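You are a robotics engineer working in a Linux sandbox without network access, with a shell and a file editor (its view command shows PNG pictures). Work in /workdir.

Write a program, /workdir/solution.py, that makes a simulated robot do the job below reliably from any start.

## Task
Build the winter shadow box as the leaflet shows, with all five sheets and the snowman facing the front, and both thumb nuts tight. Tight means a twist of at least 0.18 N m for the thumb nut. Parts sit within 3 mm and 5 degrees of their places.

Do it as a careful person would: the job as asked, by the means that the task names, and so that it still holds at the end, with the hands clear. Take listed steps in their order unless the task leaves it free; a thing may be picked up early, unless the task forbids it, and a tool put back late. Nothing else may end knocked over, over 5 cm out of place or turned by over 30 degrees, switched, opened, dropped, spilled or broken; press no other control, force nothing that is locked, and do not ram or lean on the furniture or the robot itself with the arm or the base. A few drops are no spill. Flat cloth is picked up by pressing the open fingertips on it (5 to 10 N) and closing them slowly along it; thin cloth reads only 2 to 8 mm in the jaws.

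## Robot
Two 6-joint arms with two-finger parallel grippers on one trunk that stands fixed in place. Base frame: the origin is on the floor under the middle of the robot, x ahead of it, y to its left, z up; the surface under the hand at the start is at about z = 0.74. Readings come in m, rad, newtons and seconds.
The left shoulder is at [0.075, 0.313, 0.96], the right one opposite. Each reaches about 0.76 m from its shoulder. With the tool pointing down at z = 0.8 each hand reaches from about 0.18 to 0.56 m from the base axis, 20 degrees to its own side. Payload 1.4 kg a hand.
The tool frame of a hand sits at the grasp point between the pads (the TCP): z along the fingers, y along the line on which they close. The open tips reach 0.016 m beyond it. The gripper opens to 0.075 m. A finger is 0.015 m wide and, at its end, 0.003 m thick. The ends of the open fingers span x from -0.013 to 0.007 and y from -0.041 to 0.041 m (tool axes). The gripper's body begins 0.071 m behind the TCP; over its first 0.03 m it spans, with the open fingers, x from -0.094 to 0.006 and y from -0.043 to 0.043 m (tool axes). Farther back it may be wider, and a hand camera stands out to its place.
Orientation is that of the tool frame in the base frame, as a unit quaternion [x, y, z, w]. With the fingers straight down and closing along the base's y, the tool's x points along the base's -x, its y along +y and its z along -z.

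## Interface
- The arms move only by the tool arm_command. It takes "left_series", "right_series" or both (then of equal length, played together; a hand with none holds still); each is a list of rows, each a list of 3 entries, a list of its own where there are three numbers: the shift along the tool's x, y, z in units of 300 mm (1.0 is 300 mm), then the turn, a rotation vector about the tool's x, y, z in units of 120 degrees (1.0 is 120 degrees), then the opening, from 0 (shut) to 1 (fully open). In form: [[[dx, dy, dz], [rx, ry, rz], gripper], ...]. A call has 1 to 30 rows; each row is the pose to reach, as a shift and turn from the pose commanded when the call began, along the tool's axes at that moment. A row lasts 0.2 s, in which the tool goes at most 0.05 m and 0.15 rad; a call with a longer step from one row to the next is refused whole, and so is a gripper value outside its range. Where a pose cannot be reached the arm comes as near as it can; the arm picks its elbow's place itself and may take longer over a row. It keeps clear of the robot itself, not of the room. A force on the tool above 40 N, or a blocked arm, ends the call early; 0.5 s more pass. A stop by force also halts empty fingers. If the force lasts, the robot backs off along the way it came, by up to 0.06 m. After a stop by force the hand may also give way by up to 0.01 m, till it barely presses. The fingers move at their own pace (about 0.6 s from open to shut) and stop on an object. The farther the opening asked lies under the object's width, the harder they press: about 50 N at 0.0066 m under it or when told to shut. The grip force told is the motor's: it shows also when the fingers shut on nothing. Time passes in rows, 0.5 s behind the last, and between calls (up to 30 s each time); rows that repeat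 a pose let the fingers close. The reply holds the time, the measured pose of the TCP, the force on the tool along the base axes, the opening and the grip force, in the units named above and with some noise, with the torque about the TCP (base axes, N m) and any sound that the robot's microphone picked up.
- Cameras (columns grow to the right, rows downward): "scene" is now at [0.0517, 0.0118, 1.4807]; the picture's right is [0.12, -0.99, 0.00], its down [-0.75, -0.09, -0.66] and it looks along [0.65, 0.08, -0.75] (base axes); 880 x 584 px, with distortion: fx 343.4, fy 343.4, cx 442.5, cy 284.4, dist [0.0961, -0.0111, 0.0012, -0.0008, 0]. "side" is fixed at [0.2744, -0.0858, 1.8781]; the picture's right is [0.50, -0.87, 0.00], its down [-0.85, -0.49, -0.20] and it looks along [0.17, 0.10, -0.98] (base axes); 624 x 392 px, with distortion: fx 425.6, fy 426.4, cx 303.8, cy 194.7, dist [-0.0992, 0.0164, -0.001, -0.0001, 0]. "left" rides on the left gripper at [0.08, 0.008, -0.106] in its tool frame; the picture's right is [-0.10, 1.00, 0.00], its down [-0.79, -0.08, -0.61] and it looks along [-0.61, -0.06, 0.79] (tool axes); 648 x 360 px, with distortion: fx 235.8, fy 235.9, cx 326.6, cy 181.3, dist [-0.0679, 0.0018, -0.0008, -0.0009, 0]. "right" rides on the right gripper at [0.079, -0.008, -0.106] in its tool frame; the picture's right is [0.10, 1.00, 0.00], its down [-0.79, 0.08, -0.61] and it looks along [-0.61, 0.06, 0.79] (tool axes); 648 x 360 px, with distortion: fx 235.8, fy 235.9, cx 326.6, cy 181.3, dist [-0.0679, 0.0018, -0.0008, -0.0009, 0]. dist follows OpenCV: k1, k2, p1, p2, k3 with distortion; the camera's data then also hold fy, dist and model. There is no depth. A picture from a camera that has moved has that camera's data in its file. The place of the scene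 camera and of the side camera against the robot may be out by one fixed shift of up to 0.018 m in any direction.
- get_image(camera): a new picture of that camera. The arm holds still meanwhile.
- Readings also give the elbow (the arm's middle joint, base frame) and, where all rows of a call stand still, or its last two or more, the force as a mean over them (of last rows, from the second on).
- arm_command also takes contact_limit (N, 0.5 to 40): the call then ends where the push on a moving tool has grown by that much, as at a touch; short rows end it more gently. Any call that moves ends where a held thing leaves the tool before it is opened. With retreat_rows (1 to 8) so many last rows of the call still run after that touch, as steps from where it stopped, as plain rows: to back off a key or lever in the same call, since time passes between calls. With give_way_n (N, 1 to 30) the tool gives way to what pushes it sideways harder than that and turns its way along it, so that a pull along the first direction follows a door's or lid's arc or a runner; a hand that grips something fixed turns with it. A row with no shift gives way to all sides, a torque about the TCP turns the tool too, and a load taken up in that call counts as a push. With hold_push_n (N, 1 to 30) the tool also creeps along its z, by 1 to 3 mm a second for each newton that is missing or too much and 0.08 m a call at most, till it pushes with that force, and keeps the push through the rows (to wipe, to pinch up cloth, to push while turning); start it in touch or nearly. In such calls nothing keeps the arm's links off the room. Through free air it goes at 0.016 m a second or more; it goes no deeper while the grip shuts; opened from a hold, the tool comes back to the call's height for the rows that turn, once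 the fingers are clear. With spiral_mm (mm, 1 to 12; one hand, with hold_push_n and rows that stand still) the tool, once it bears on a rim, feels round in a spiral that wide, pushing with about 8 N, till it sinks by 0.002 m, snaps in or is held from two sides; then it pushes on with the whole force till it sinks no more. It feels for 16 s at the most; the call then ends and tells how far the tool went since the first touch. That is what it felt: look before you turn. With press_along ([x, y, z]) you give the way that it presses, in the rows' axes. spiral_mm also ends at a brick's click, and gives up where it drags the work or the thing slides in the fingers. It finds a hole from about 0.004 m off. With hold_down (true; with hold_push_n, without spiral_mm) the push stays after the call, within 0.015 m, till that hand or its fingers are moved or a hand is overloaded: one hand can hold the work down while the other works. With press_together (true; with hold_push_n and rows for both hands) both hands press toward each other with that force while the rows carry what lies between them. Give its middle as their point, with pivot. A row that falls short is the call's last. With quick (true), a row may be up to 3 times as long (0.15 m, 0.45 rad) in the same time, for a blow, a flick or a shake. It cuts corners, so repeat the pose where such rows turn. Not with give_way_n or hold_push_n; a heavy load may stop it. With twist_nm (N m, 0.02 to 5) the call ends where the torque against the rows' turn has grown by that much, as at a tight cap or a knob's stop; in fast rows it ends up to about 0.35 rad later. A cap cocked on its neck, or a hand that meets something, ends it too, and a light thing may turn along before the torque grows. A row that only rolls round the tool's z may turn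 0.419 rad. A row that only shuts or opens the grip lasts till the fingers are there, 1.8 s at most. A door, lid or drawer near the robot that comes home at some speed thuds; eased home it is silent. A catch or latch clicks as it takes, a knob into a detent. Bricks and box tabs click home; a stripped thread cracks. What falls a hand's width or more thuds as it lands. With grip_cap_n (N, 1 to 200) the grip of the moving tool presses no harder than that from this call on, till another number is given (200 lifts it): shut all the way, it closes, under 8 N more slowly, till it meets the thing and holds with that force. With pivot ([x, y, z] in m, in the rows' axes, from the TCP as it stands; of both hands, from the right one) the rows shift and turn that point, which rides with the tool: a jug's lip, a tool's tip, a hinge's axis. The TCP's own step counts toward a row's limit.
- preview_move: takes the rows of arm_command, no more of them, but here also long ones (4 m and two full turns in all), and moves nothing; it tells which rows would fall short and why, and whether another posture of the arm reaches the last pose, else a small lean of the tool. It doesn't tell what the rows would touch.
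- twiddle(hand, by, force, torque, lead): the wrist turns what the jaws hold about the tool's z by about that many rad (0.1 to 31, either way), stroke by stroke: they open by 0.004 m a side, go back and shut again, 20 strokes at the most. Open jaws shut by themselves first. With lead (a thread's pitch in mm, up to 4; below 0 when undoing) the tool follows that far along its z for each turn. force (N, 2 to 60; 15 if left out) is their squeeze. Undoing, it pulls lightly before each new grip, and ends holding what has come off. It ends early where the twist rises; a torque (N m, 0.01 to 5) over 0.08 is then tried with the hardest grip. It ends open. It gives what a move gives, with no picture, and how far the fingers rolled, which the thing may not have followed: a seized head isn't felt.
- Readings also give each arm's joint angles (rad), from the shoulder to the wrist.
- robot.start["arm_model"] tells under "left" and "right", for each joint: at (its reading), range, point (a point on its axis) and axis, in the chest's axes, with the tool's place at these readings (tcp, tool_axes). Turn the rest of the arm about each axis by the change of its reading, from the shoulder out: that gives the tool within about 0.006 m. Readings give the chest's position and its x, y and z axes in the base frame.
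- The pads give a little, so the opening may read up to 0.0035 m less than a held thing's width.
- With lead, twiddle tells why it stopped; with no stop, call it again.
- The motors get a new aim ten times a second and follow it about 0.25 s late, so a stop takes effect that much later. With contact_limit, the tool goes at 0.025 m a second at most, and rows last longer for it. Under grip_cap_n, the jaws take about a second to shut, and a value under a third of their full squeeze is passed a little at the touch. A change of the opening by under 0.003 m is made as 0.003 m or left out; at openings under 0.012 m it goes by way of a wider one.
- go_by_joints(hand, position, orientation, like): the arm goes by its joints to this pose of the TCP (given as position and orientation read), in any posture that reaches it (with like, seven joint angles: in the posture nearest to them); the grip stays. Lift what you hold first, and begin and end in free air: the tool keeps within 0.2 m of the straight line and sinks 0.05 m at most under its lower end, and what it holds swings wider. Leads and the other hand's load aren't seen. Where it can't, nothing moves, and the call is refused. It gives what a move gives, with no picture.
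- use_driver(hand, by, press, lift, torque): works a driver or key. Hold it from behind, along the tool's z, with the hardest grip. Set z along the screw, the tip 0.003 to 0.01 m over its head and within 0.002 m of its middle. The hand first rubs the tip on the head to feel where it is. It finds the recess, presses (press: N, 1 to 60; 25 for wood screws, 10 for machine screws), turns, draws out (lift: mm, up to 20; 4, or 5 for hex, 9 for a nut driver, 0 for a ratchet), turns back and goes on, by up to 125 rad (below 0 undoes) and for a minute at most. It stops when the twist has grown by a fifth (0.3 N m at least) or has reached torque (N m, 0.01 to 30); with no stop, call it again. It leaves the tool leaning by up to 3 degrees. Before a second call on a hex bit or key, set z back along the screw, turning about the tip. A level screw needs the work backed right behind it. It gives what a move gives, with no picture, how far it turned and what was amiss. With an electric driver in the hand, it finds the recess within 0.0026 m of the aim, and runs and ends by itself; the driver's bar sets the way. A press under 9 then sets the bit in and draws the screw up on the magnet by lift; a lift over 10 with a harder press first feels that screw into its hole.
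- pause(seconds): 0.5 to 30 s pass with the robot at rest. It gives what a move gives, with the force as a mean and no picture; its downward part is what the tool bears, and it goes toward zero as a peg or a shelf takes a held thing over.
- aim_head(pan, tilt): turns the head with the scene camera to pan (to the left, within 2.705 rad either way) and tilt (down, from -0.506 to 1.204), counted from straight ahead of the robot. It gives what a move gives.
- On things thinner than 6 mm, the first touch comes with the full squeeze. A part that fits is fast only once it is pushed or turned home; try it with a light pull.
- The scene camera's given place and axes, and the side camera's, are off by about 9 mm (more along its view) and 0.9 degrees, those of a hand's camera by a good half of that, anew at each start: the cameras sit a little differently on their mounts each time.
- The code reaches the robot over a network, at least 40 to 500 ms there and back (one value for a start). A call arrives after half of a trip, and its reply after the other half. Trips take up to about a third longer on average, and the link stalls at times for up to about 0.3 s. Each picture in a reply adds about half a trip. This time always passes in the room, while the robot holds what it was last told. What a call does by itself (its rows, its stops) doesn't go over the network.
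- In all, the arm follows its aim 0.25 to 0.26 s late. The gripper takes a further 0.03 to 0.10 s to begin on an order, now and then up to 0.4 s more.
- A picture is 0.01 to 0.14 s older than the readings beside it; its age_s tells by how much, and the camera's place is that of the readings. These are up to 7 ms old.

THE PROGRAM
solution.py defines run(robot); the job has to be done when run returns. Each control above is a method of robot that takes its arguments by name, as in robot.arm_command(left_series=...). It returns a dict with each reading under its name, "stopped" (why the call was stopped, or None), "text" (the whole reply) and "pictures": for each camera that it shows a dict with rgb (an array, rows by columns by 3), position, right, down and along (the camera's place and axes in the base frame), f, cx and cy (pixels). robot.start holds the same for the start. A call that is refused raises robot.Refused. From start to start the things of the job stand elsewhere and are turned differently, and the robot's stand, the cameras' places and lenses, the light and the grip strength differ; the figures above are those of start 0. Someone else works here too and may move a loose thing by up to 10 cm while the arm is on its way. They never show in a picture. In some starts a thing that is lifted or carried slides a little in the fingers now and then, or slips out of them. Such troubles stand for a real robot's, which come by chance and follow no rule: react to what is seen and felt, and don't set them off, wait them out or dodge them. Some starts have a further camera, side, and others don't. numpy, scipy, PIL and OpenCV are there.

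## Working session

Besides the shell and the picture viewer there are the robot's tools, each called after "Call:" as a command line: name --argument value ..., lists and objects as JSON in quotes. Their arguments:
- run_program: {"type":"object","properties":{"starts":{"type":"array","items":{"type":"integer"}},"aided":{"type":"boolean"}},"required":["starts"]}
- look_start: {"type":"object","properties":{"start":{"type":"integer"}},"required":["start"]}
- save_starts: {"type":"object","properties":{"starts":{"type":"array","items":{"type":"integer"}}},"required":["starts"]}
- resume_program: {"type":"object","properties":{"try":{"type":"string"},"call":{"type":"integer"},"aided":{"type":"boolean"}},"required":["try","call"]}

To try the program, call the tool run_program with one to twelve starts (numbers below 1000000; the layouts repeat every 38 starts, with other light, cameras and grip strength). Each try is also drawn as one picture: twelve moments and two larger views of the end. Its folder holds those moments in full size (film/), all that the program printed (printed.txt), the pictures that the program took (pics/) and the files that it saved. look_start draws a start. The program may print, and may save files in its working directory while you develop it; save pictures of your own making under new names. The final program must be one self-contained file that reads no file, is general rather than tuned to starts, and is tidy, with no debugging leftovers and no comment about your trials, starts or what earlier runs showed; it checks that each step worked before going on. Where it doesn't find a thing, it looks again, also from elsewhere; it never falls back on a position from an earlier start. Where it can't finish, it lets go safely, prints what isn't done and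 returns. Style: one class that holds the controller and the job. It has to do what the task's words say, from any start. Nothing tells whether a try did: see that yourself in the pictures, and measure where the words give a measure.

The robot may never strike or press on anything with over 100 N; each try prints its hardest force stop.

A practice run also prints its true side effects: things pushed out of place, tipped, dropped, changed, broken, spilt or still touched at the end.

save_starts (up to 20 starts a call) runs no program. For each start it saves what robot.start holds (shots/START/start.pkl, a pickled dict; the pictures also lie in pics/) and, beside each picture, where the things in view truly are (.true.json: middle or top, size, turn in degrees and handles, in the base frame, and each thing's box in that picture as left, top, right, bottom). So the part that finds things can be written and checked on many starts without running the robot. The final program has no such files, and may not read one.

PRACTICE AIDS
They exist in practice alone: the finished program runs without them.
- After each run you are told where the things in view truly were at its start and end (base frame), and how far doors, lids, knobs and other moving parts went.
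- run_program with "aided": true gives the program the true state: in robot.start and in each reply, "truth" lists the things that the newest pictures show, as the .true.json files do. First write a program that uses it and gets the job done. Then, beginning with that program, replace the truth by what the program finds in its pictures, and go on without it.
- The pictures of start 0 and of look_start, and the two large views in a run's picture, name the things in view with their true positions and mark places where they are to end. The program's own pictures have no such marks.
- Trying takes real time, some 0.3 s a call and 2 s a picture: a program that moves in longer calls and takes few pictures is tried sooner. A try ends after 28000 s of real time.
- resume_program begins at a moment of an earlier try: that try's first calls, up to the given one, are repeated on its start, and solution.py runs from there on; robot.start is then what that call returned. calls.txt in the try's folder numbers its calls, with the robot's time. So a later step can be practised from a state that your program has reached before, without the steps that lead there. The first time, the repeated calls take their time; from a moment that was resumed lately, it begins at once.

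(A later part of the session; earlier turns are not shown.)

```bash
cd /workdir && sed -n '/^PINCH/,+1p;/^LEVERS/,+1p;/^BOARD_LOW/,+2p;/^RAILS_X/,+2p' src/*.py; grep -n "^def aim" -A6 src/a_head.py; sed -n '215,222p' src/a_head.py; sed -n '/^def make_part\|^SNOWMAN\|^FIR\b\|^NUT \|^NUT=/,+7p' src/b_model.py | head -50; cat > t122.py <<'EOF'
from lib import *
import sys
b=from_state('075_start431',108)
def feasible(name,T):
    obstacles=b.obstacles(name)
    for (c,g,w),hand in itertools.product(sorted(b.grasps(name,T),key=lambda g:g[0]),SIDE):
        if b.reserve(hand,g)>0 and b.room_at(hand,[g],w+.011,obstacles)>.0015:
            if b.rate(hand,[g,b.backed(g,.025),b.backed(g,.05),shifted(g,dz=.03)],w,obstacles)[1]: return True
    return False
for n in ('snowman','fir','first nut','second nut'): del b.things[n]
f=PARTS['fir']; t=time.time()
print('box',b.box[:3,3], 'board front',b.box[0,3]+BOARD_LOW[0])
for x in (.197,.21,.222,.235,.25,.27,.30):
    row=''
    for y in np.arange(-.45,.36,.1):
        z=.74+(BOARD_TOP if x>.28 else 0)
        row+=' '+'.S'[feasible('snowman',pose((x,y,z)))]+'.N'[feasible('first nut',pose((x,y,z)))]
        for a in range(0,360,60):
            R=rz(a*DEG)@ry(f.lying[0]); row+='.L'[feasible('fir',pose(np.r_[[x,y]-R[:2,2]*f.waist,z+f.lying[1]],R))]
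    print(x,row,round(time.time()-t))
EOF
python3 t122.py
```

```text
LEVERS = np.array([0.45, 0.45, 0.35, 0.25, 0.18, 0.1])
JAW = 0.075
PINCH = np.array([-1, 0, 9]) * MM

BOARD_LOW, BOARD_HIGH = np.array([-116, -360, 0]) * MM, np.array([144, 360, 9]) * MM
BOARD_TOP, FLOOR_TOP, RING_TOP, WALL_TOP, ROOF_TOP, STUD_TOP = np.array([9, 21, 27.7, 123, 131, 141.5]) * MM
THREAD_TOP, THREAD_PITCH = 136.5 * MM, 1 * MM
RAILS_X, RAILS_Y = (np.arange(5) * 45 - 76) * MM, 235 * MM
RAILS = [pose((x, RAILS_Y, BOARD_TOP)) for x in RAILS_X]
SHEET_COLOURS = dict(zip(SLOTS, ("blue", "purple", "green", "white", "red")))
85:def aim(yaw=0.0, pitch=0.0):
86-    """Tool axes with the camera behind the fingers as seen along yaw, the fingers leaning ahead by pitch."""
87-    return rz(yaw) @ ry(math.pi - pitch)
88-
89-
90-def between(A, B, step=0.02, turn=0.08):
91-    """Poses on the straight way from A to B, without A."""
    points = np.vstack([spread(block, 0.007 if block[0, 2] > 0 else 0.016)
                        for block in hand_blocks(hand, opening_mm * MM)])
    points = points[np.unique((points * 1e4).round(), axis=0, return_index=True)[1]]
    return points, np.clip(-0.06 * points[:, 2], 0, 0.005)


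def distance(points, room, solids):
    """The least gap between some points, each with its room round it, and some solids."""
SNOWMAN = turned_part(
    [(0, 0, "pink"), (12.6, 0, "pink"), (12.6, 7.2, "pink")] + ball(19, 13, 7.2, 30.6, "white")
    + ball(38.2, 9.5, 30.6, 45.9, "white")
    + [(5.5, 45.9, "black"), (10, 45.9, "black"), (10, 48.1, "black"), (7.5, 48.1, "teal"), (7.5, 51, "teal"),
       (6.5, 51, "black"), (6.5, 59, "black"), (0, 59, "black")],
    paint={"pink": np.vstack([band(12.6, [1.5, 5]), band(8, 0, -math.pi / 2)]),
           "white": np.vstack([band(12.5, [17, 23], 0.2), band(9, 37)]),
           "black": np.vstack([band(6.5, [53, 57]), band(4, 59, math.pi / 2)])},
FIR = turned_part(
    [(0, 0, "yellow"), (12.8, 0, "yellow"), (12.8, 7, "yellow"), (3.5, 7, "brown"), (3.5, 13, "green"),
     (14.4, 13, "green"), (14.4, 21.1, "green"), (8.9, 28.4, "green"), (11.4, 28.4, "green"), (11.4, 36.2, "green"),
     (6.9, 42, "green"), (8.1, 42, "green"), (0, 61, "green")],
    paint={"green": np.vstack([band(14, [15, 20]), band([10.5, 11, 6.5, 3], [25, 33, 44, 52], 0.4)]),
           "yellow": np.vstack([band(12.6, [1.5, 5], -0.7), band(8, 0, -math.pi / 2)])},
    waist=18 * MM, width=28.5 * MM, lying=(101 * DEG, 18.2 * MM))
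NUT = turned_part(
box [ 0.384 -0.064  0.74 ] board front 0.2676182520666221
0.197  ........ ........ ........ ........ ........ ........ ........ ........ ........ 8
0.21  .NLLLLLL .NLLLLLL .NLLLLLL ....L..L ........ ........ ........ ...L..L. .NLL.LL. 16
0.222  .NLLLLLL .NLLLLLL .NLLLLLL .N.LL.LL .N.LL.LL .N..L..L .N...... .N.L..L. .NLLLLLL 23
0.235  SNLLLLLL SNLLLLLL SNLLLLLL SN.LL.LL SN.LL.LL SN..L..L SN.LL.LL SN.L..L. SNLLLLLL 28
0.25  SNLLLLLL SNL..L.. SNL..L.. S....... SN...... S....... S....... S....... SNLLLLLL 36
0.27  SNLLLLLL S....... S....... S....... S....... S....... ........ S....... SNLLLLLL 46
0.3  SNLLLLLL SNLLLLLL SNLLLLLL S..L..L. S....... SN.L..L. ........ SN.LL.LL SNLLLLLL 55
```

```bash
cd /workdir && cat > t123.py <<'EOF'
from lib import *
import json
from PIL import Image
ims=[]
for r,k in (('076_start501','220_scene'),('076_start501','223_left'),('076_start507','153_scene'),('076_start507','156_right')):
    im=np.array(Image.open(f'runs/{r}/pics/{k}.png').convert('RGB')); d=json.load(open(f'runs/{r}/pics/{k}.json'))
    if 'scene' in k: im=im[200:560,116:764]
    ims.append(im)
save('a',np.vstack([np.hstack(ims[:2]),np.hstack(ims[2:])]))
EOF
python3 t123.py
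```

```text
(no output)
```

View /workdir/v/a.png

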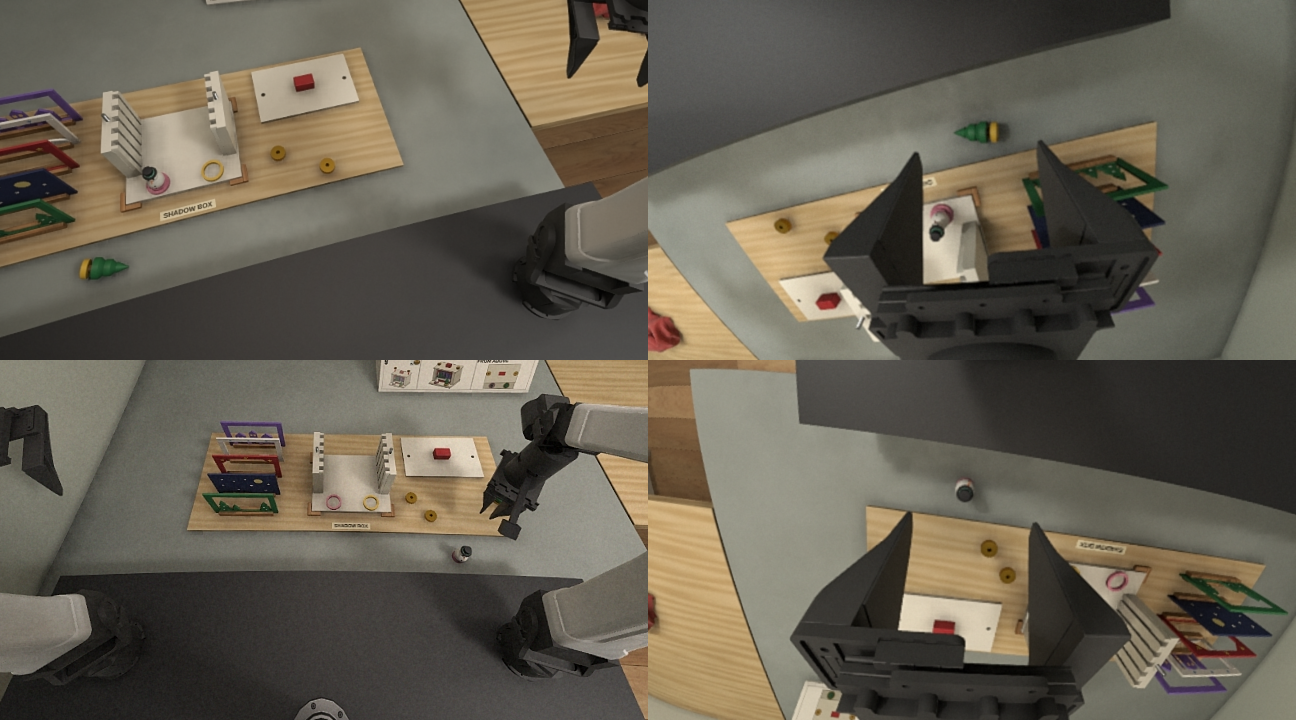

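```bash
cd /workdir && cat > t124.py <<'EOF'
from lib import *
import sys,re,io,contextlib
def calls(run): return {m[0]:int(m[1]) for m in re.findall(r'=== (.*) call (\d+)',open(f'runs/{run}/log.txt').read())}
def setq(b,hand,T):
    arm=b.arms[hand]; q=b.solve(hand,T)
    for _ in range(3): arm.q=arm.q+q-b.joints(hand)
for s in sys.argv[1].split(','):
    run=f'075_start{s}'; c=calls(run); out=[]
    for name,prev,rise in (('snowman','pulled',.03),('fir','snowman',.03),('village','night sky',.118),('roof','front arch',.04),('first nut','roof',.028),('second nut','first nut',.028)):
        b=from_state(run,c[prev]); part=PARTS[name]; at=b.where(name)
        if name in FIGURES and lies(at): continue
        plan=b.plan(name,at,[(0.0,b.box@seat,name!='snowman' and not part.own) for seat in SEATS[name]],rise=rise)
        if not plan: continue
        hand=plan.hand; setq(b,OTHER[hand],b.home(OTHER[hand])); T=shifted(at@plan.grasp,dz=.13 if part.sheet else .03); setq(b,hand,T); b.reading[hand+'_opening']=plan.width
        b.put(name,b.tool(hand)@inv(plan.grasp),hand); plan.final=True; t=time.time()
        goal=b.tool_over(name,plan,rise); legs=b.route(hand,goal,.018) or b.route(hand,goal,.007)
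        P=np.array([apply(b.tool(hand,q),PINCH) for a,bb,st in legs for q in b.leg(hand,a,bb,st,np.linspace(0,1,20))])
        out.append(f"{name[:7]} n{len(legs)} x{P[:,0].min()*1000:.0f} z{(P[:,2].max()-.74)*1000:.0f} L{sum(length(*l[:2]) for l in legs):.2f} {time.time()-t:.1f}s")
    print(s,' | '.join(out),flush=True)
EOF
python3 t124.py 425,426,427,428,429,430 > /tmp/o1 & python3 t124.py 431,432,433,434,435,436 > /tmp/o2; wait; cat /tmp/o1 /tmp/o2
```

```text
425 village n3 x427 z278 L0.46 0.1s | roof n4 x407 z324 L0.76 0.9s | first n n3 x292 z211 L0.57 0.9s | second  n3 x339 z191 L0.31 0.5s
426 fir n3 x329 z209 L0.56 0.4s | village n3 x422 z278 L0.34 0.1s | roof n3 x402 z200 L0.66 0.1s | first n n4 x312 z277 L0.64 0.2s | second  n3 x311 z219 L0.56 0.6s
427 snowman n4 x282 z339 L0.89 1.2s | fir n3 x309 z209 L0.72 1.3s | village n3 x428 z274 L0.31 0.1s | roof n3 x408 z200 L0.46 0.1s | first n n3 x300 z219 L0.86 0.6s | second  n3 x347 z188 L0.47 0.4s
428 snowman n3 x289 z198 L0.93 4.5s | fir n3 x322 z156 L0.84 3.4s | village n3 x425 z278 L0.38 0.1s | roof n3 x405 z201 L0.76 0.2s | first n n3 x355 z251 L0.58 1.0s | second  n3 x317 z211 L0.32 0.5s
429 snowman n3 x319 z210 L0.78 1.0s | fir n3 x328 z209 L0.65 1.1s | village n3 x421 z278 L0.35 0.1s | roof n3 x401 z200 L0.48 0.1s | first n n3 x290 z211 L0.60 0.7s | second  n3 x343 z188 L0.53 0.4s
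430 snowman n3 x308 z210 L0.94 1.6s | fir n3 x326 z209 L0.67 1.1s | village n4 x421 z352 L0.38 0.2s | roof n3 x400 z200 L0.49 0.1s | first n n3 x305 z212 L0.90 0.5s | second  n3 x339 z188 L0.52 0.4s
431 fir n3 x329 z209 L0.71 1.1s | village n3 x424 z274 L0.31 0.1s | roof n3 x403 z200 L0.46 0.2s | first n n3 x343 z258 L0.80 0.5s | second  n3 x301 z219 L0.51 0.6s
432 fir n3 x290 z209 L0.69 1.5s | village n3 x421 z274 L0.31 0.1s | roof n3 x400 z200 L0.50 0.2s | first n n3 x327 z212 L0.73 0.4s | second  n3 x300 z219 L0.48 0.4s
433 snowman n3 x293 z212 L0.68 1.3s | fir n3 x328 z209 L0.56 0.5s | village n3 x422 z274 L0.31 0.1s | roof n3 x402 z217 L0.54 0.2s | first n n3 x327 z219 L0.81 0.5s | second  n3 x342 z188 L0.48 0.4s
434 fir n3 x324 z209 L0.70 1.3s | village n3 x422 z274 L0.32 0.1s | roof n3 x401 z200 L0.49 0.1s | first n n3 x308 z214 L0.92 0.4s
435 snowman n3 x315 z212 L0.76 1.9s | fir n3 x295 z209 L0.61 1.1s | village n3 x429 z274 L0.31 0.1s | roof n3 x408 z200 L0.46 0.1s | first n n3 x314 z205 L0.83 0.5s | second  n3 x348 z188 L0.49 0.4s
436 fir n3 x279 z114 L0.28 0.7s | village n3 x421 z278 L0.34 0.1s | roof n3 x401 z200 L0.53 0.1s | first n n4 x341 z251 L0.56 0.5s | second  n3 x323 z219 L0.27 0.5s
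```

```bash
cd /workdir && cp -r src /tmp/src_bak12 && cat > /tmp/p7.py <<'EOF'
from ed import sub
f="src/i_handle.py"
sub(f, '''    def grasps(self, name, at):
        """Ways to grip a thing that is at a given pose: a cost, the tool's pose, and the width between the pads."""
''', '''    def grasps(self, name, at, cramped=False):
        """Ways to grip a thing that is at a given pose: a cost, the tool's pose, and the width between the pads.

        In a cramped place the hand may also lean to any side and grip a little high.
        """
''')
sub(f, '''                    for turn in (0, 180) for skew in (0, -20, 20)]
''', '''                    for turn in (0, 180) for skew in (0, -20, 20) + (-10, 10) * cramped]
''')
sub(f, '''            pitches = {25: 0.0, 35: 0.05, 12: 0.05, 45: 0.3, 0: 0.2}
        waist = apply(at, (0, 0, part.waist)) + [0, 0, up]
        return [(cost + extra, pose(waist + [0, 0, 0.003 * (part is NUT and pitch != 0)], aim(yaw, pitch * DEG))
                 @ pose(-PINCH), width) for yaw, width, cost in ways for pitch, extra in pitches.items()]
''', '''            pitches = {25: 0.0, 35: 0.05, 12: 0.05, 45: 0.3, 0: 0.2, **({-15: 0.2, -30: 0.3} if cramped else {})}
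        waist = apply(at, (0, 0, part.waist)) + [0, 0, up]
        liberties = list(itertools.product((0, -11, 11, -22, 22), (0.0, 0.0035))) if cramped else [(0, 0.0)]
        return [(cost + extra + abs(roll) / 15 + 150 * high,
                 pose(waist + [0, 0, high + 0.003 * (part is NUT and pitch != 0)],
                      rz(yaw) @ rx(roll * DEG) @ aim(0, pitch * DEG)) @ pose(-PINCH), width)
                for yaw, width, cost in ways for pitch, extra in pitches.items() for roll, high in liberties]

    @staticmethod
    def unrolled(T):
        """The tool pose T, turned about the pinch until the fingers close on a level line."""
        ahead = unit(np.cross(T[:3, 1], [0, 0, 1]))
        return pose(apply(T, PINCH), rotv(-math.asin(T[2, 1]) * ahead) @ T[:3, :3]) @ pose(-PINCH)
''')
sub(f, '''    def plan(self, name, at, goals, rise=0.03, first_fit=False, giver=None, q=None):
''', '''    def plan(self, name, at, goals, rise=0.03, first_fit=False, giver=None, q=None, grasps=None):
''')
sub(f, '''        A giver is a hand that holds the thing out, as it stands or at joint angles q.
''', '''        A giver is a hand that holds the thing out, as it stands or at joint angles q.
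        The plan's pick is the tool's pose against the thing before the pads have squared it, its grasp that after.
''')
sub(f, '''itertools.product(self.ranked(name, self.grasps(name, at)), SIDE):
            if cost >= best.cost or hand == giver or self.reserve(hand, T) < 0:
                continue
            pick_cost, opening = None, None
            for goal_cost, goal, end in sorted(self.endings(hand, part, inv(at) @ T, goals), key=lambda e: e[0])[:12]:
''', '''itertools.product(self.ranked(name, grasps or self.grasps(name, at)), SIDE):
            if cost >= best.cost or hand == giver or self.reserve(hand, T) < 0:
                continue
            pick_cost, opening, grasp = None, None, inv(at) @ (T if part.sheet else self.unrolled(T))
            for goal_cost, goal, end in sorted(self.endings(hand, part, grasp, goals), key=lambda e: e[0])[:12]:
''')
sub(f, '''                        cost=cost + pick_cost + goal_cost + end_cost, hand=hand, grasp=inv(at) @ T, width=width,
                        opening=opening, goal=inv(self.box) @ goal, release=release, rise=rise, final=False)
''', '''                        cost=cost + pick_cost + goal_cost + end_cost, hand=hand, pick=inv(at) @ T, grasp=grasp,
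                        width=width, opening=opening, goal=inv(self.box) @ goal, release=release, rise=rise,
                        final=False)
''')
sub(f, '''        self.tried.append((name, expected @ plan.grasp))
        self.travel(hand, self.backed(expected @ plan.grasp, 0.05))
''', '''        self.tried.append((name, expected @ plan.pick))
        self.travel(hand, self.backed(expected @ plan.pick, 0.05))
''')
sub(f, '''self.level(self.where(name) @ plan.grasp, expected @ plan.grasp)''', '''self.level(self.where(name) @ plan.pick, expected @ plan.pick)''')
sub(f, '''        if part.sheet:
            grip = pose(waist,''', '''        if part.sheet or not np.allclose(plan.pick, plan.grasp):
            grip = pose(waist,''')
sub(f, '''                plans.append(SimpleNamespace(cost=cost + extra, hand=hand, grasp=inv(at) @ T, width=width,
                                             opening=opening, goal=inv(self.box) @ at, final=False))
''', '''                plans.append(SimpleNamespace(cost=cost + extra, hand=hand, pick=inv(at) @ T, grasp=inv(at) @ T,
                                             width=width, opening=opening, goal=inv(self.box) @ at, final=False))
''')
sub(f, '''dbg_angles(self.where(name) @ plan.grasp)''', '''dbg_angles(self.where(name) @ plan.pick), round((self.where(name) @ plan.pick)[2, 1] / DEG)''')
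s=open(f).read()
a=s.index("    def plan_aside("); b=s.index("    def set_aside(")
s=s[:a]+'''    def plan_aside(self, name, good=lambda T: True):
        """A plan that stands a thing on a free spot that is good; failing that, one that lays it down handier."""
        at, spots, obstacles = self.where(name), self.free_spots(name), self.obstacles(name)
        for cramped in (False, True):
            grasps = [(cost, T, width) for cost, T, width in self.grasps(name, at, cramped)
                      if any(self.room_at(hand, [T], width + 0.011, obstacles) > 0.0015 for hand in SIDE)]
            plans = (self.plan(name, at, [(cost, T, True)], grasps=grasps) for cost, T in spots if grasps and good(T))
            best = min(itertools.islice(filter(None, plans), 3), key=lambda plan: plan.cost, default=None)
            if grasps and lies(at) and not best:
                best = self.plan_turn(name, spots, grasps)
            if best:
                return best
        return None

    def plan_turn(self, name, spots, grasps):
        """A plan that lays a lying figure on one of some spots so that it can be stood up from there."""
        at, part = self.where(name), PARTS[name]
        for (_, spot), turn in itertools.product(spots, (150, 180, 120, 210, 240, 90, 270)):
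            R = rz(turn * DEG - heading(at, 2)) @ at[:3, :3]
            T = pose(spot[:3, 3] + np.r_[-R[:2, 2] * part.height / 2, part.lying[1]], R)
            if distance(solid_points(moved_solids(T, part.solids)), 0.0, self.solids(name, fixed=FRAME_SOLIDS)) > 0.015:
                plan = self.plan(name, at, [(0.0, T, False)], grasps=grasps)
                if plan and self.plan(name, T, [(0.0, spot, True)], first_fit=True):
                    return plan
        return None

'''+s[b:]
open(f,'w').write(s)
EOF
PYTHONPATH=. python3 /tmp/p7.py; cat > t122.py <<'EOF'
from lib import *
import sys
b=from_state('075_start431',108)
def feasible(name,T):
    obstacles=b.obstacles(name)
    for k,cr in enumerate((False,True)):
      for (c,g,w),hand in itertools.product(sorted(b.grasps(name,T,cr),key=lambda g:g[0]),SIDE):
        if b.reserve(hand,g)>0 and b.room_at(hand,[g],w+.011,obstacles)>.0015:
            if b.rate(hand,[g,b.backed(g,.025),b.backed(g,.05),shifted(g,dz=.03)],w,obstacles)[1]: return k+1
    return 0
for n in ('snowman','fir','first nut','second nut'): del b.things[n]
f=PARTS['fir']; t=time.time()
for x in eval(sys.argv[1]):
    row=''
    for y in np.arange(-.35,.26,.1):
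        z=.74+(BOARD_TOP if x>.27 else 0)
        row+=' '+'.Ss'[feasible('snowman',pose((x,y,z)))]+'.Nn'[feasible('first nut',pose((x,y,z)))]
        for a in range(15,360,60):
            R=rz(a*DEG)@ry(f.lying[0]); T=pose(np.r_[[x,y]-R[:2,2]*f.waist,z+f.lying[1]],R)
            row+='x' if distance(solid_points(moved_solids(T,f.solids)),0.0,b.solids(fixed=FRAME_SOLIDS+BOARD_SOLIDS[(x>.27):])+BODY)<-0.002 else '.Ll'[feasible('fir',T)]
    print(x,row,round(time.time()-t),flush=True)
EOF
timeout 200 python3 t122.py "(.197,.222,.25)" > /tmp/o1 & timeout 200 python3 t122.py "(.21,.235,.28)" > /tmp/o2; wait; sort /tmp/o1 /tmp/o2
```

```text
0.197  ..xxxxxx ..xxxxxx ..xxxxxx ..xxxxxx ..xxxxxx ..xxxxxx ..xxxxxx 47
0.21  sNLlxxlL sNLlxxlL sn.lxxlL snllxxll sn.lxxll s..lxxl. snLlxxl. 44
0.222  sNLLLxLL sNLLLxLL sNlLLxLL sNlLlxLl sN.llxll sN.lLxlL sNLL.xL. 70
0.235  SNxLLLLL SNxLLLLL SNxLLlLL SNlLLlLL SN.LL.LL SN.L..L. SNlL.lL. 65
0.25  SNxlxxxx SNxlxxxx Snxlxxxx SNxlxxlx S.xlxxlx S.xlxxlx Snxlxxlx 91
0.28  SNLLLLLL SNLLLLLL SNxlxxlL SNxLLLLL SNlLllLx snxlx.lx SN.LL.Lx 86
```

```bash
cd /workdir && sed -n '1,/^def body/p' b6.py | sed '$d' > b7.py && cat >> b7.py <<'EOF'
def true_place(b,name):
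    return [(np.round(t['centre'],3).tolist(),t['tilt'],t['yaw']) for t in b.robot.truth if TRUE[name] in t['name']]
def strip_drop(b,name,rng):
    b.examine(name)
    plan=b.fetch(name,lambda: b.plan_aside(name)); hand=plan.hand; sol=b.surroundings(hand); load=b.load(hand)
    for k in range(3000):
        T=pose((rng.uniform(.205,.25),rng.uniform(-.33,.25),.74+rng.uniform(.04,.06+k*4e-5)),aim(rng.uniform(-2,2),rng.uniform(-.6,.6)))@pose(-PINCH)
        if b.reserve(hand,T)>.05 and b.clearance(hand,b.solve(hand,T),.06,sol,load)>.008: break
    b.travel(hand,T); b.put(name,b.where(name)); b.grip(hand,.05); b.lost.append(name)
    b.park(hand); b.overview(); print('Not done (STRIP)',name,true_place(b,name)); b.mark('strip')
def body(b):
    rng=np.random.default_rng(int(abs(b.reading['left_position'][0]*1e4+b.reading['right_position'][1]*1e5)))
    b.insist(b.prepare); b.insist(b.bring_box_near); b.mark('pulled')
    def stand(name):
        b.examine(name); b.set_aside(name,b.fetch(name,lambda: b.plan_aside(name))); return True
    for name in FIGURES:
        b.attempt(strip_drop,b,name,rng)
        if not b.attempt(b.insist,stand,name): continue
        b.overview(); print('Not done (back)',name,true_place(b,name))
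        arm_drop(b,name,int(rng.integers(8,45)))
        b.attempt(b.complete,name); b.overview(); print('Not done (end)',name,true_place(b,name)); b.mark(name)
        if 'drive' in vars(Dev): del Dev.drive
    b.attempt(b.empty_hands)
    b.attempt(strip_drop,b,NUTS[0],rng)
    b.attempt(b.insist,stand,NUTS[0]); b.overview(); print('Not done (back)',true_place(b,NUTS[0]))
EOF
sed -i "s/\[-900:\]/[-1500:]/" dev.py; python3 mk.py b7.py
```

```text
(no output)
```

Call:
run_program --starts '[437,438,439,440,441,442]' --aided true

```text
start 437: the program ran to its end; ended at 1139 s after 513 calls; force stops 0; side effects: none; picture: runs/077_start437/film.png
truly, at the start (base frame, m): night sky sheet middle [0.482, 0.273, 0.799], turned -90.0 degrees; village sheet middle [0.617, 0.273, 0.799], turned -90.0 degrees; fir wood sheet middle [0.437, 0.273, 0.799], turned -90.0 degrees; snowdrift sheet middle [0.572, 0.273, 0.799], turned -90.0 degrees; front arch sheet middle [0.527, 0.273, 0.799], turned -90.0 degrees; shadow box roof middle [0.585, -0.19, 0.764], turned -90.0 degrees; wooden snowman figure middle [0.54, -0.314, 0.778], turned 72.0 degrees; wooden fir figure middle [0.47, -0.259, 0.779], turned -111.0 degrees; thumb nut middle [0.472, -0.102, 0.755], turned 90.0 degrees; thumb nut middle [0.437, -0.162, 0.755], turned 90.0 degrees
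truly, at the end (base frame, m): night sky sheet middle [0.355, 0.272, 0.799], turned -90.0 degrees; village sheet middle [0.49, 0.272, 0.799], turned -90.0 degrees; fir wood sheet middle [0.31, 0.272, 0.799], turned -90.0 degrees; snowdrift sheet middle [0.445, 0.272, 0.799], turned -90.0 degrees; front arch sheet middle [0.4, 0.272, 0.799], turned -90.0 degrees; shadow box roof middle [0.463, -0.19, 0.764], turned -89.0 degrees; wooden snowman figure middle [0.331, 0.076, 0.79], turned -90.0 degrees; wooden fir figure middle [0.243, 0.081, 0.753], turned 90.0 degrees; thumb nut middle [0.212, -0.038, 0.753], turned 35.0 degrees; thumb nut middle [0.314, -0.163, 0.755], turned 91.0 degrees
Not done (STRIP) snowman [([0.258, -0.188, 0.752], 95, -7.0)]
Not done (back) snowman [([0.29, -0.302, 0.761], 95, 148.0)]
Not done (DROP) snowman at [ -82.2 -314.2   39.3]
Starting over: the snowman has slipped out of the fingers
Not done (end) snowman [([0.331, 0.076, 0.79], 0, -90.0)]
Not done (STRIP) fir [([0.243, 0.081, 0.753], 96, 90.0)]
Starting over: no hand can carry the fir from where it is
Starting over: no hand can carry the fir from where it is
Starting over: no hand can carry the fir from where it is
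Starting over: no hand can carry the fir from where it is
Starting over: no hand can carry the fir from where it is
Starting over: no hand can carry the fir from where it is
insist failed: giving up the step: stand fir
Not done (STRIP) first nut [([0.212, -0.038, 0.753], 90, 35.0), ([0.314, -0.163, 0.755], 0, 91.0)]
Starting over: the first nut is nowhere to be seen
Starting over: the first nut is nowhere to be seen
Starting over: the first nut is nowhere to be seen
Starting over: the first nut is nowhere to be seen
Starting over: the first nut is nowhere to be seen
Starting over: the first nut is nowhere to be seen
insist failed: giving up the step: stand first nut
Not done (back) [([0.212, -0.038, 0.753], 90, 35.0), ([0.314, -0.163, 0.755], 0, 91.0)]
=== end call 513 clock 1138.5 cpu 182

start 438: the program ran to its end; ended at 2729 s after 1006 calls; force stops 0; side effects: none; picture: runs/077_start438/film.png
truly, at the start (base frame, m): night sky sheet middle [0.482, 0.223, 0.799], turned -90.0 degrees; village sheet middle [0.617, 0.223, 0.799], turned -90.0 degrees; fir wood sheet middle [0.437, 0.223, 0.799], turned -90.0 degrees; snowdrift sheet middle [0.572, 0.223, 0.799], turned -90.0 degrees; front arch sheet middle [0.527, 0.223, 0.799], turned -90.0 degrees; shadow box roof middle [0.585, -0.24, 0.764], turned -90.0 degrees; wooden snowman figure middle [0.342, -0.282, 0.752], turned 83.0 degrees; wooden fir figure middle [0.436, -0.387, 0.77], turned 21.0 degrees; thumb nut middle [0.487, -0.197, 0.755], turned -64.0 degrees; thumb nut middle [0.452, -0.256, 0.755], turned 13.0 degrees
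truly, at the end (base frame, m): night sky sheet middle [0.365, 0.221, 0.799], turned -90.0 degrees; village sheet middle [0.5, 0.22, 0.799], turned -90.0 degrees; fir wood sheet middle [0.32, 0.222, 0.799], turned -90.0 degrees; snowdrift sheet middle [0.455, 0.221, 0.799], turned -90.0 degrees; front arch sheet middle [0.41, 0.221, 0.799], turned -90.0 degrees; shadow box roof middle [0.469, -0.242, 0.764], turned -90.0 degrees; wooden snowman figure middle [0.145, 0.027, 0.752], turned -89.0 degrees; wooden fir figure middle [0.293, -0.335, 0.761], turned 135.0 degrees; thumb nut middle [0.37, -0.199, 0.755], turned -64.0 degrees; thumb nut middle [0.298, -0.234, 0.755], turned 55.0 degrees; shadow box frame middle [0.394, -0.014, 0.815], turned -90.0 degrees; shadow box board middle [0.409, -0.014, 0.751], turned -90.0 degrees
Not done (STRIP) snowman [([0.24, -0.015, 0.769], 0, -72.0)]
Not done (back) snowman [([0.293, -0.19, 0.778], 0, -90.0)]
Not done (DROP) snowman at [-81.5  -7.4 179. ]
Starting over: the snowman has slipped out of the fingers
Starting over: the snowman is nowhere to be seen
Starting over: the snowman is nowhere to be seen
Starting over: the snowman is nowhere to be seen
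Starting over: the snowman is nowhere to be seen
Starting over: the snowman is nowhere to be seen
complete failed: giving up the step: fit figure snowman
Not done (end) snowman [([0.145, 0.027, 0.752], 95, -89.0)]
Not done (STRIP) fir [([0.245, -0.467, 0.753], 101, 152.0)]
Not done (back) fir [([0.296, -0.353, 0.762], 101, -19.0)]
Not done (DROP) fir at [ -80.4 -298.4   26.2]
Starting over: the fir cannot be brought into a grip that serves
Starting over: the fir cannot be brought into a grip that serves
Starting over: the fir cannot be brought into a grip that serves
Starting over: the fir cannot be brought into a grip that serves
Starting over: the fir cannot be brought into a grip that serves
Starting over: the fir cannot be brought into a grip that serves
complete failed: giving up the step: fit figure fir
Not done (end) fir [([0.293, -0.335, 0.761], 101, 135.0)]
Not done (STRIP) first nut [([0.37, -0.199, 0.755], 0, -64.0), ([0.212, -0.228, 0.746], 0, 50.0)]
Not done (back) [([0.37, -0.199, 0.755], 0, -64.0), ([0.298, -0.234, 0.755], 0, 55.0)]
=== end call 1006 clock 2728.3 cpu 3768

start 439: the program ran to its end; ended at 1039 s after 489 calls; force stops 0; side effects: none; picture: runs/077_start439/film.png
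truly, at the start (base frame, m): night sky sheet middle [0.482, 0.173, 0.799], turned -90.0 degrees; village sheet middle [0.617, 0.173, 0.799], turned -90.0 degrees; fir wood sheet middle [0.437, 0.173, 0.799], turned -90.0 degrees; snowdrift sheet middle [0.572, 0.173, 0.799], turned -90.0 degrees; front arch sheet middle [0.527, 0.173, 0.799], turned -90.0 degrees; shadow box roof middle [0.585, -0.29, 0.764], turned -90.0 degrees; wooden snowman figure middle [0.598, -0.438, 0.769], turned -22.0 degrees; wooden fir figure middle [0.407, -0.317, 0.779], turned 26.0 degrees; thumb nut middle [0.472, -0.202, 0.755], turned 90.0 degrees; thumb nut middle [0.424, -0.232, 0.755], turned -132.0 degrees
truly, at the end (base frame, m): night sky sheet middle [0.367, 0.173, 0.799], turned -91.0 degrees; village sheet middle [0.502, 0.171, 0.799], turned -91.0 degrees; fir wood sheet middle [0.322, 0.174, 0.799], turned -91.0 degrees; snowdrift sheet middle [0.457, 0.172, 0.799], turned -91.0 degrees; front arch sheet middle [0.412, 0.172, 0.799], turned -91.0 degrees; shadow box roof middle [0.467, -0.291, 0.764], turned -90.0 degrees; wooden snowman figure middle [0.34, -0.022, 0.79], turned -90.0 degrees; wooden fir figure middle [0.204, -0.194, 0.753], turned 82.0 degrees; thumb nut middle [0.294, -0.326, 0.755], turned 1.0 degrees; thumb nut middle [0.306, -0.231, 0.755], turned -132.0 degrees; shadow box frame middle [0.394, -0.063, 0.815], turned -91.0 degrees; shadow box board middle [0.409, -0.062, 0.751], turned -91.0 degrees
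Not done (STRIP) snowman [([0.213, -0.139, 0.752], 95, -68.0)]
Not done (back) snowman [([0.34, -0.403, 0.761], 95, 146.0)]
Not done (DROP) snowman at [ -48.7 -343.2   43.5]
Starting over: the snowman cannot be gripped
Not done (end) snowman [([0.34, -0.022, 0.79], 0, -90.0)]
Not done (STRIP) fir [([0.204, -0.194, 0.753], 101, 82.0)]
Starting over: no hand can carry the fir from where it is
Starting over: no hand can carry the fir from where it is
Starting over: no hand can carry the fir from where it is
Starting over: no hand can carry the fir from where it is
Starting over: no hand can carry the fir from where it is
Starting over: no hand can carry the fir from where it is
insist failed: giving up the step: stand fir
Not done (STRIP) first nut [([0.217, -0.254, 0.746], 180, 29.0), ([0.306, -0.231, 0.755], 0, -132.0)]
Not done (back) [([0.294, -0.326, 0.755], 180, 1.0), ([0.306, -0.231, 0.755], 0, -132.0)]
=== end call 489 clock 1037.5 cpu 169

start 440: the program ran to its end; ended at 701 s after 359 calls; force stops 0; side effects: none; picture: runs/077_start440/film.png
truly, at the start (base frame, m): night sky sheet middle [0.532, 0.223, 0.799], turned -90.0 degrees; village sheet middle [0.667, 0.223, 0.799], turned -90.0 degrees; fir wood sheet middle [0.487, 0.223, 0.799], turned -90.0 degrees; snowdrift sheet middle [0.622, 0.223, 0.799], turned -90.0 degrees; front arch sheet middle [0.577, 0.223, 0.799], turned -90.0 degrees; shadow box roof middle [0.64, -0.32, 0.764], turned -59.0 degrees; wooden snowman figure middle [0.477, -0.162, 0.778], turned -151.0 degrees; wooden fir figure middle [0.392, -0.367, 0.752], turned 36.0 degrees; thumb nut middle [0.522, -0.152, 0.755], turned 90.0 degrees; thumb nut middle [0.487, -0.212, 0.755], turned 90.0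 degrees
truly, at the end (base frame, m): night sky sheet middle [0.367, 0.222, 0.799], turned -90.0 degrees; village sheet middle [0.502, 0.221, 0.799], turned -90.0 degrees; fir wood sheet middle [0.322, 0.222, 0.799], turned -90.0 degrees; snowdrift sheet middle [0.457, 0.221, 0.799], turned -90.0 degrees; front arch sheet middle [0.412, 0.221, 0.799], turned -90.0 degrees; shadow box roof middle [0.479, -0.321, 0.764], turned -58.0 degrees; wooden snowman figure middle [0.343, 0.026, 0.79], turned -90.0 degrees; wooden fir figure middle [0.353, -0.093, 0.774], turned -161.0 degrees; thumb nut middle [0.358, -0.153, 0.755], turned 90.0 degrees; thumb nut middle [0.208, -0.234, 0.746], turned 139.0 degrees
82, -77.0)]
Not done (back) snowman [([0.324, -0.281, 0.761], 95, 31.0)]
Not done (DROP) snowman at [ -50.3 -303.6   48. ]
Starting over: the snowman has slipped out of the fingers
Not done (end) snowman [([0.342, 0.026, 0.79], 0, -90.0)]
Not done (STRIP) fir [([0.251, -0.228, 0.77], 0, 156.0)]
Not done (back) fir [([0.324, -0.322, 0.779], 0, 35.0)]
Not done (DROP) fir at [-54.9 -44.2  43.7]
Starting over: the fir has slipped out of the fingers
Starting over: no hand can carry the fir from where it is
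Starting over: no hand can carry the fir from where it is
Starting over: no hand can carry the fir from where it is
Starting over: no hand can carry the fir from where it is
Starting over: no hand can carry the fir from where it is
complete failed: giving up the step: fit figure fir
Not done (end) fir [([0.351, -0.094, 0.774], 101, -161.0)]
Not done (STRIP) first nut [([0.358, -0.153, 0.755], 0, 90.0), ([0.208, -0.234, 0.746], 180, 139.0)]
Starting over: the right hand cannot look at [ 0.2 -0.2  0.7]
Starting over: the right hand cannot look at [ 0.2 -0.2  0.7]
Starting over: the right hand cannot look at [ 0.2 -0.2  0.7]
Starting over: the right hand cannot look at [ 0.2 -0.2  0.7]
Starting over: the right hand cannot look at [ 0.2 -0.2  0.7]
Starting over: the right hand cannot look at [ 0.2 -0.2  0.7]
insist failed: giving up the step: stand first nut
Not done (back) [([0.358, -0.153, 0.755], 0, 90.0), ([0.208, -0.234, 0.746], 180, 139.0)]
=== end call 359 clock 696.4 cpu 143

start 441: the program ran to its end; ended at 1145 s after 516 calls; force stops 0; side effects: scene snowman on the floor; picture: runs/077_start441/film.png
truly, at the start (base frame, m): night sky sheet middle [0.482, 0.173, 0.799], turned -90.0 degrees; village sheet middle [0.617, 0.173, 0.799], turned -90.0 degrees; fir wood sheet middle [0.437, 0.173, 0.799], turned -90.0 degrees; snowdrift sheet middle [0.572, 0.173, 0.799], turned -90.0 degrees; front arch sheet middle [0.527, 0.173, 0.799], turned -90.0 degrees; shadow box roof middle [0.596, -0.332, 0.764], turned -77.0 degrees; wooden snowman figure middle [0.492, -0.343, 0.778], turned -82.0 degrees; wooden fir figure middle [0.352, -0.035, 0.753], turned -102.0 degrees; thumb nut middle [0.467, -0.268, 0.755], turned 164.0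 degrees; thumb nut middle [0.439, -0.314, 0.755], turned 93.0 degrees
truly, at the end (base frame, m): night sky sheet middle [0.357, 0.173, 0.799], turned -90.0 degrees; village sheet middle [0.492, 0.172, 0.799], turned -90.0 degrees; fir wood sheet middle [0.312, 0.173, 0.799], turned -90.0 degrees; snowdrift sheet middle [0.447, 0.172, 0.799], turned -90.0 degrees; front arch sheet middle [0.402, 0.172, 0.799], turned -90.0 degrees; shadow box roof middle [0.472, -0.332, 0.764], turned -77.0 degrees; wooden snowman figure middle [0.236, -0.451, 0.012], turned 57.0 degrees; wooden fir figure middle [0.146, -0.293, 0.753], turned 118.0 degrees; thumb nut middle [0.415, -0.205, 0.755], turned 165.0 degrees; thumb nut middle [0.198, -0.28, 0.746], turned 47.0 degrees
the snowman is nowhere to be seen
Starting over: the snowman is nowhere to be seen
Starting over: the snowman is nowhere to be seen
Starting over: the snowman is nowhere to be seen
complete failed: giving up the step: fit figure snowman
Not done (end) snowman [([0.236, -0.451, 0.012], 95, 57.0)]
Not done (STRIP) fir [([0.256, -0.279, 0.756], 86, -103.0)]
Not done (back) fir [([0.285, -0.222, 0.762], 101, 153.0)]
Not done (DROP) fir at [-104.6 -136.5  193. ]
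Starting over: the fir has slipped out of the fingers
Starting over: the fir is nowhere to be seen
Starting over: the fir is nowhere to be seen
Starting over: the fir is nowhere to be seen
Starting over: the fir is nowhere to be seen
Starting over: the fir is nowhere to be seen
complete failed: giving up the step: fit figure fir
Not done (end) fir [([0.146, -0.293, 0.753], 101, 118.0)]
Not done (STRIP) first nut [([0.415, -0.205, 0.755], 0, 165.0), ([0.198, -0.28, 0.746], 180, 47.0)]
Starting over: the right hand cannot look at [ 0.2 -0.3  0.7]
Starting over: the right hand cannot look at [ 0.2 -0.3  0.7]
Starting over: the right hand cannot look at [ 0.2 -0.3  0.7]
Starting over: the right hand cannot look at [ 0.2 -0.3  0.7]
Starting over: the right hand cannot look at [ 0.2 -0.3  0.7]
Starting over: the right hand cannot look at [ 0.2 -0.3  0.7]
insist failed: giving up the step: stand first nut
Not done (back) [([0.415, -0.205, 0.755], 0, 165.0), ([0.198, -0.28, 0.746], 180, 47.0)]
=== end call 516 clock 1139.5 cpu 365

start 442: the program ran to its end; ended at 998 s after 537 calls; force stops 0; side effects: none; picture: runs/077_start442/film.png
truly, at the start (base frame, m): night sky sheet middle [0.532, 0.223, 0.799], turned -90.0 degrees; village sheet middle [0.667, 0.223, 0.799], turned -90.0 degrees; fir wood sheet middle [0.487, 0.223, 0.799], turned -90.0 degrees; snowdrift sheet middle [0.622, 0.223, 0.799], turned -90.0 degrees; front arch sheet middle [0.577, 0.223, 0.799], turned -90.0 degrees; shadow box roof middle [0.635, -0.24, 0.764], turned -90.0 degrees; wooden snowman figure middle [0.527, -0.386, 0.769], turned 62.0 degrees; wooden fir figure middle [0.385, -0.199, 0.752], turned -116.0 degrees; thumb nut middle [0.533, -0.163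, 0.755], turned -91.0 degrees; thumb nut middle [0.487, -0.212, 0.755], turned 90.0 degrees
truly, at the end (base frame, m): night sky sheet middle [0.357, 0.223, 0.799], turned -90.0 degrees; village sheet middle [0.492, 0.222, 0.799], turned -90.0 degrees; fir wood sheet middle [0.312, 0.223, 0.799], turned -90.0 degrees; snowdrift sheet middle [0.447, 0.222, 0.799], turned -90.0 degrees; front arch sheet middle [0.402, 0.222, 0.799], turned -90.0 degrees; shadow box roof middle [0.461, -0.24, 0.764], turned -90.0 degrees; wooden snowman figure middle [0.332, 0.028, 0.79], turned -90.0 degrees; wooden fir figure middle [0.332, -0.059, 0.791], turned -163.0 degrees; thumb nut middle [0.218, -0.24, 0.753], turned -77.0 degrees; thumb nut middle [0.312, -0.212, 0.755], turned 90.0 degrees
Not done (STRIP) snowman [([0.239, -0.297, 0.769], 0, -43.0)]
Not done (back) snowman [([0.345, -0.353, 0.778], 0, -91.0)]
Not done (DROP) snowman at [   0.9 -255.5   79.7]
Starting over: the snowman has slipped out of the fingers
Not done (end) snowman [([0.332, 0.028, 0.79], 0, -90.0)]
Not done (STRIP) fir [([0.2, -0.265, 0.753], 101, 130.0)]
Not done (back) fir [([0.287, -0.304, 0.762], 101, 152.0)]
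Not done (DROP) fir at [ -85.3 -267.4  190.7]
Starting over: the fir has slipped out of the fingers
Not done (end) fir [([0.332, -0.059, 0.791], 0, -163.0)]
Not done (STRIP) first nut [([0.218, -0.24, 0.753], 90, -77.0), ([0.312, -0.212, 0.755], 0, 90.0)]
Starting over: the first nut is nowhere to be seen
Starting over: the first nut is nowhere to be seen
Starting over: the first nut is nowhere to be seen
Starting over: the first nut is nowhere to be seen
Starting over: the first nut is nowhere to be seen
Starting over: the first nut is nowhere to be seen
insist failed: giving up the step: stand first nut
Not done (back) [([0.218, -0.24, 0.753], 90, -77.0), ([0.312, -0.212, 0.755], 0, 90.0)]
=== end call 537 clock 997.9 cpu 140
```

```bash
cd /workdir && cp final_v2.py solution.py && for s in 500 501 502 503 504 505 506 507 508 509 510 511; do cmp solution.py runs/076_start$s/solution.py && echo -n "$s same; "; done; echo; python3 -c "import solution; print(solution.run)"; grep -c "DBG\|truth\|open(" solution.py
```

```text
500 same; 501 same; 502 same; 503 same; 504 same; 505 same; 506 same; 507 same; 508 same; 509 same; 510 same; 511 same; 
<function run at 0x7f32014eeca0>
0
```

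View /workdir/runs/076_start511/film.png

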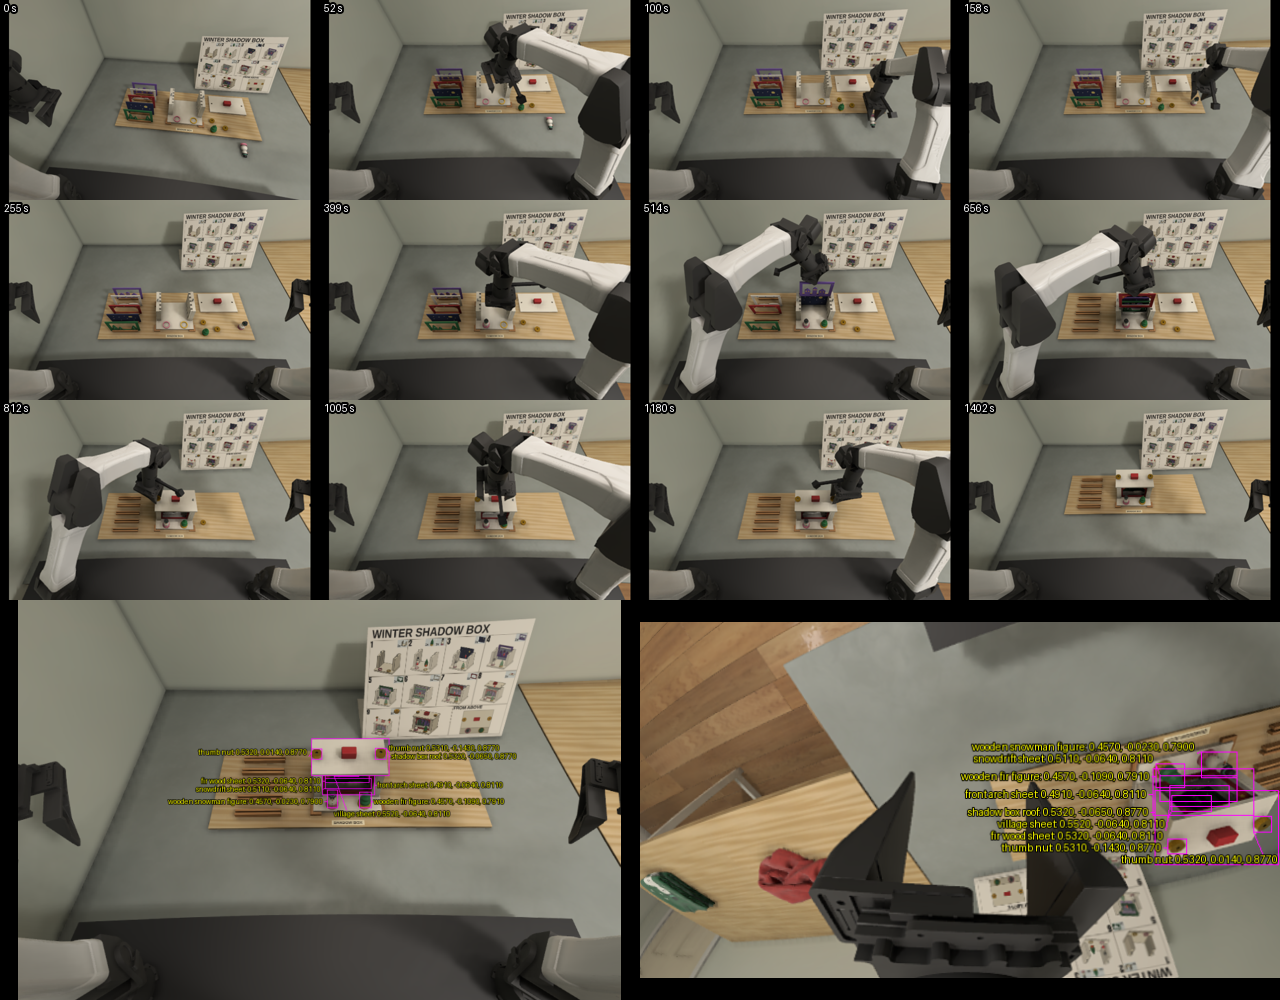

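```bash
cd /workdir && cmp solution.py final_v2.py && echo identical && python3 -c "import ast;ast.parse(open('solution.py').read());print('parses')" && wc -l solution.py && for d in runs/076_start5*; do echo "== $d"; tail -n 3 $d/printed.txt; done
```

```text
identical
parses
2436 solution.py
== runs/076_start500
The shadow box is built and both nuts are tight.
== runs/076_start501
Starting over: no hand can carry the fir from where it is
build failed: giving up the step: fit figure fir
Not done: fir, night sky, village, fir wood, snowdrift, front arch, roof, first nut, second nut
== runs/076_start502
The shadow box is built and both nuts are tight.
== runs/076_start503
The shadow box is built and both nuts are tight.
== runs/076_start504
The shadow box is built and both nuts are tight.
== runs/076_start505
Starting over: the snowman does not go into its place
The shadow box is built and both nuts are tight.
== runs/076_start506
The shadow box is built and both nuts are tight.
== runs/076_start507
Starting over: no hand can carry the snowman from where it is
build failed: giving up the step: fit figure snowman
Not done: snowman, fir, night sky, village, fir wood, snowdrift, front arch, roof, first nut, second nut
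== runs/076_start508
The shadow box is built and both nuts are tight.
== runs/076_start509
The shadow box is built and both nuts are tight.
== runs/076_start510
Starting over: the front arch does not go into its place
The shadow box is built and both nuts are tight.
== runs/076_start511
The shadow box is built and both nuts are tight.
```

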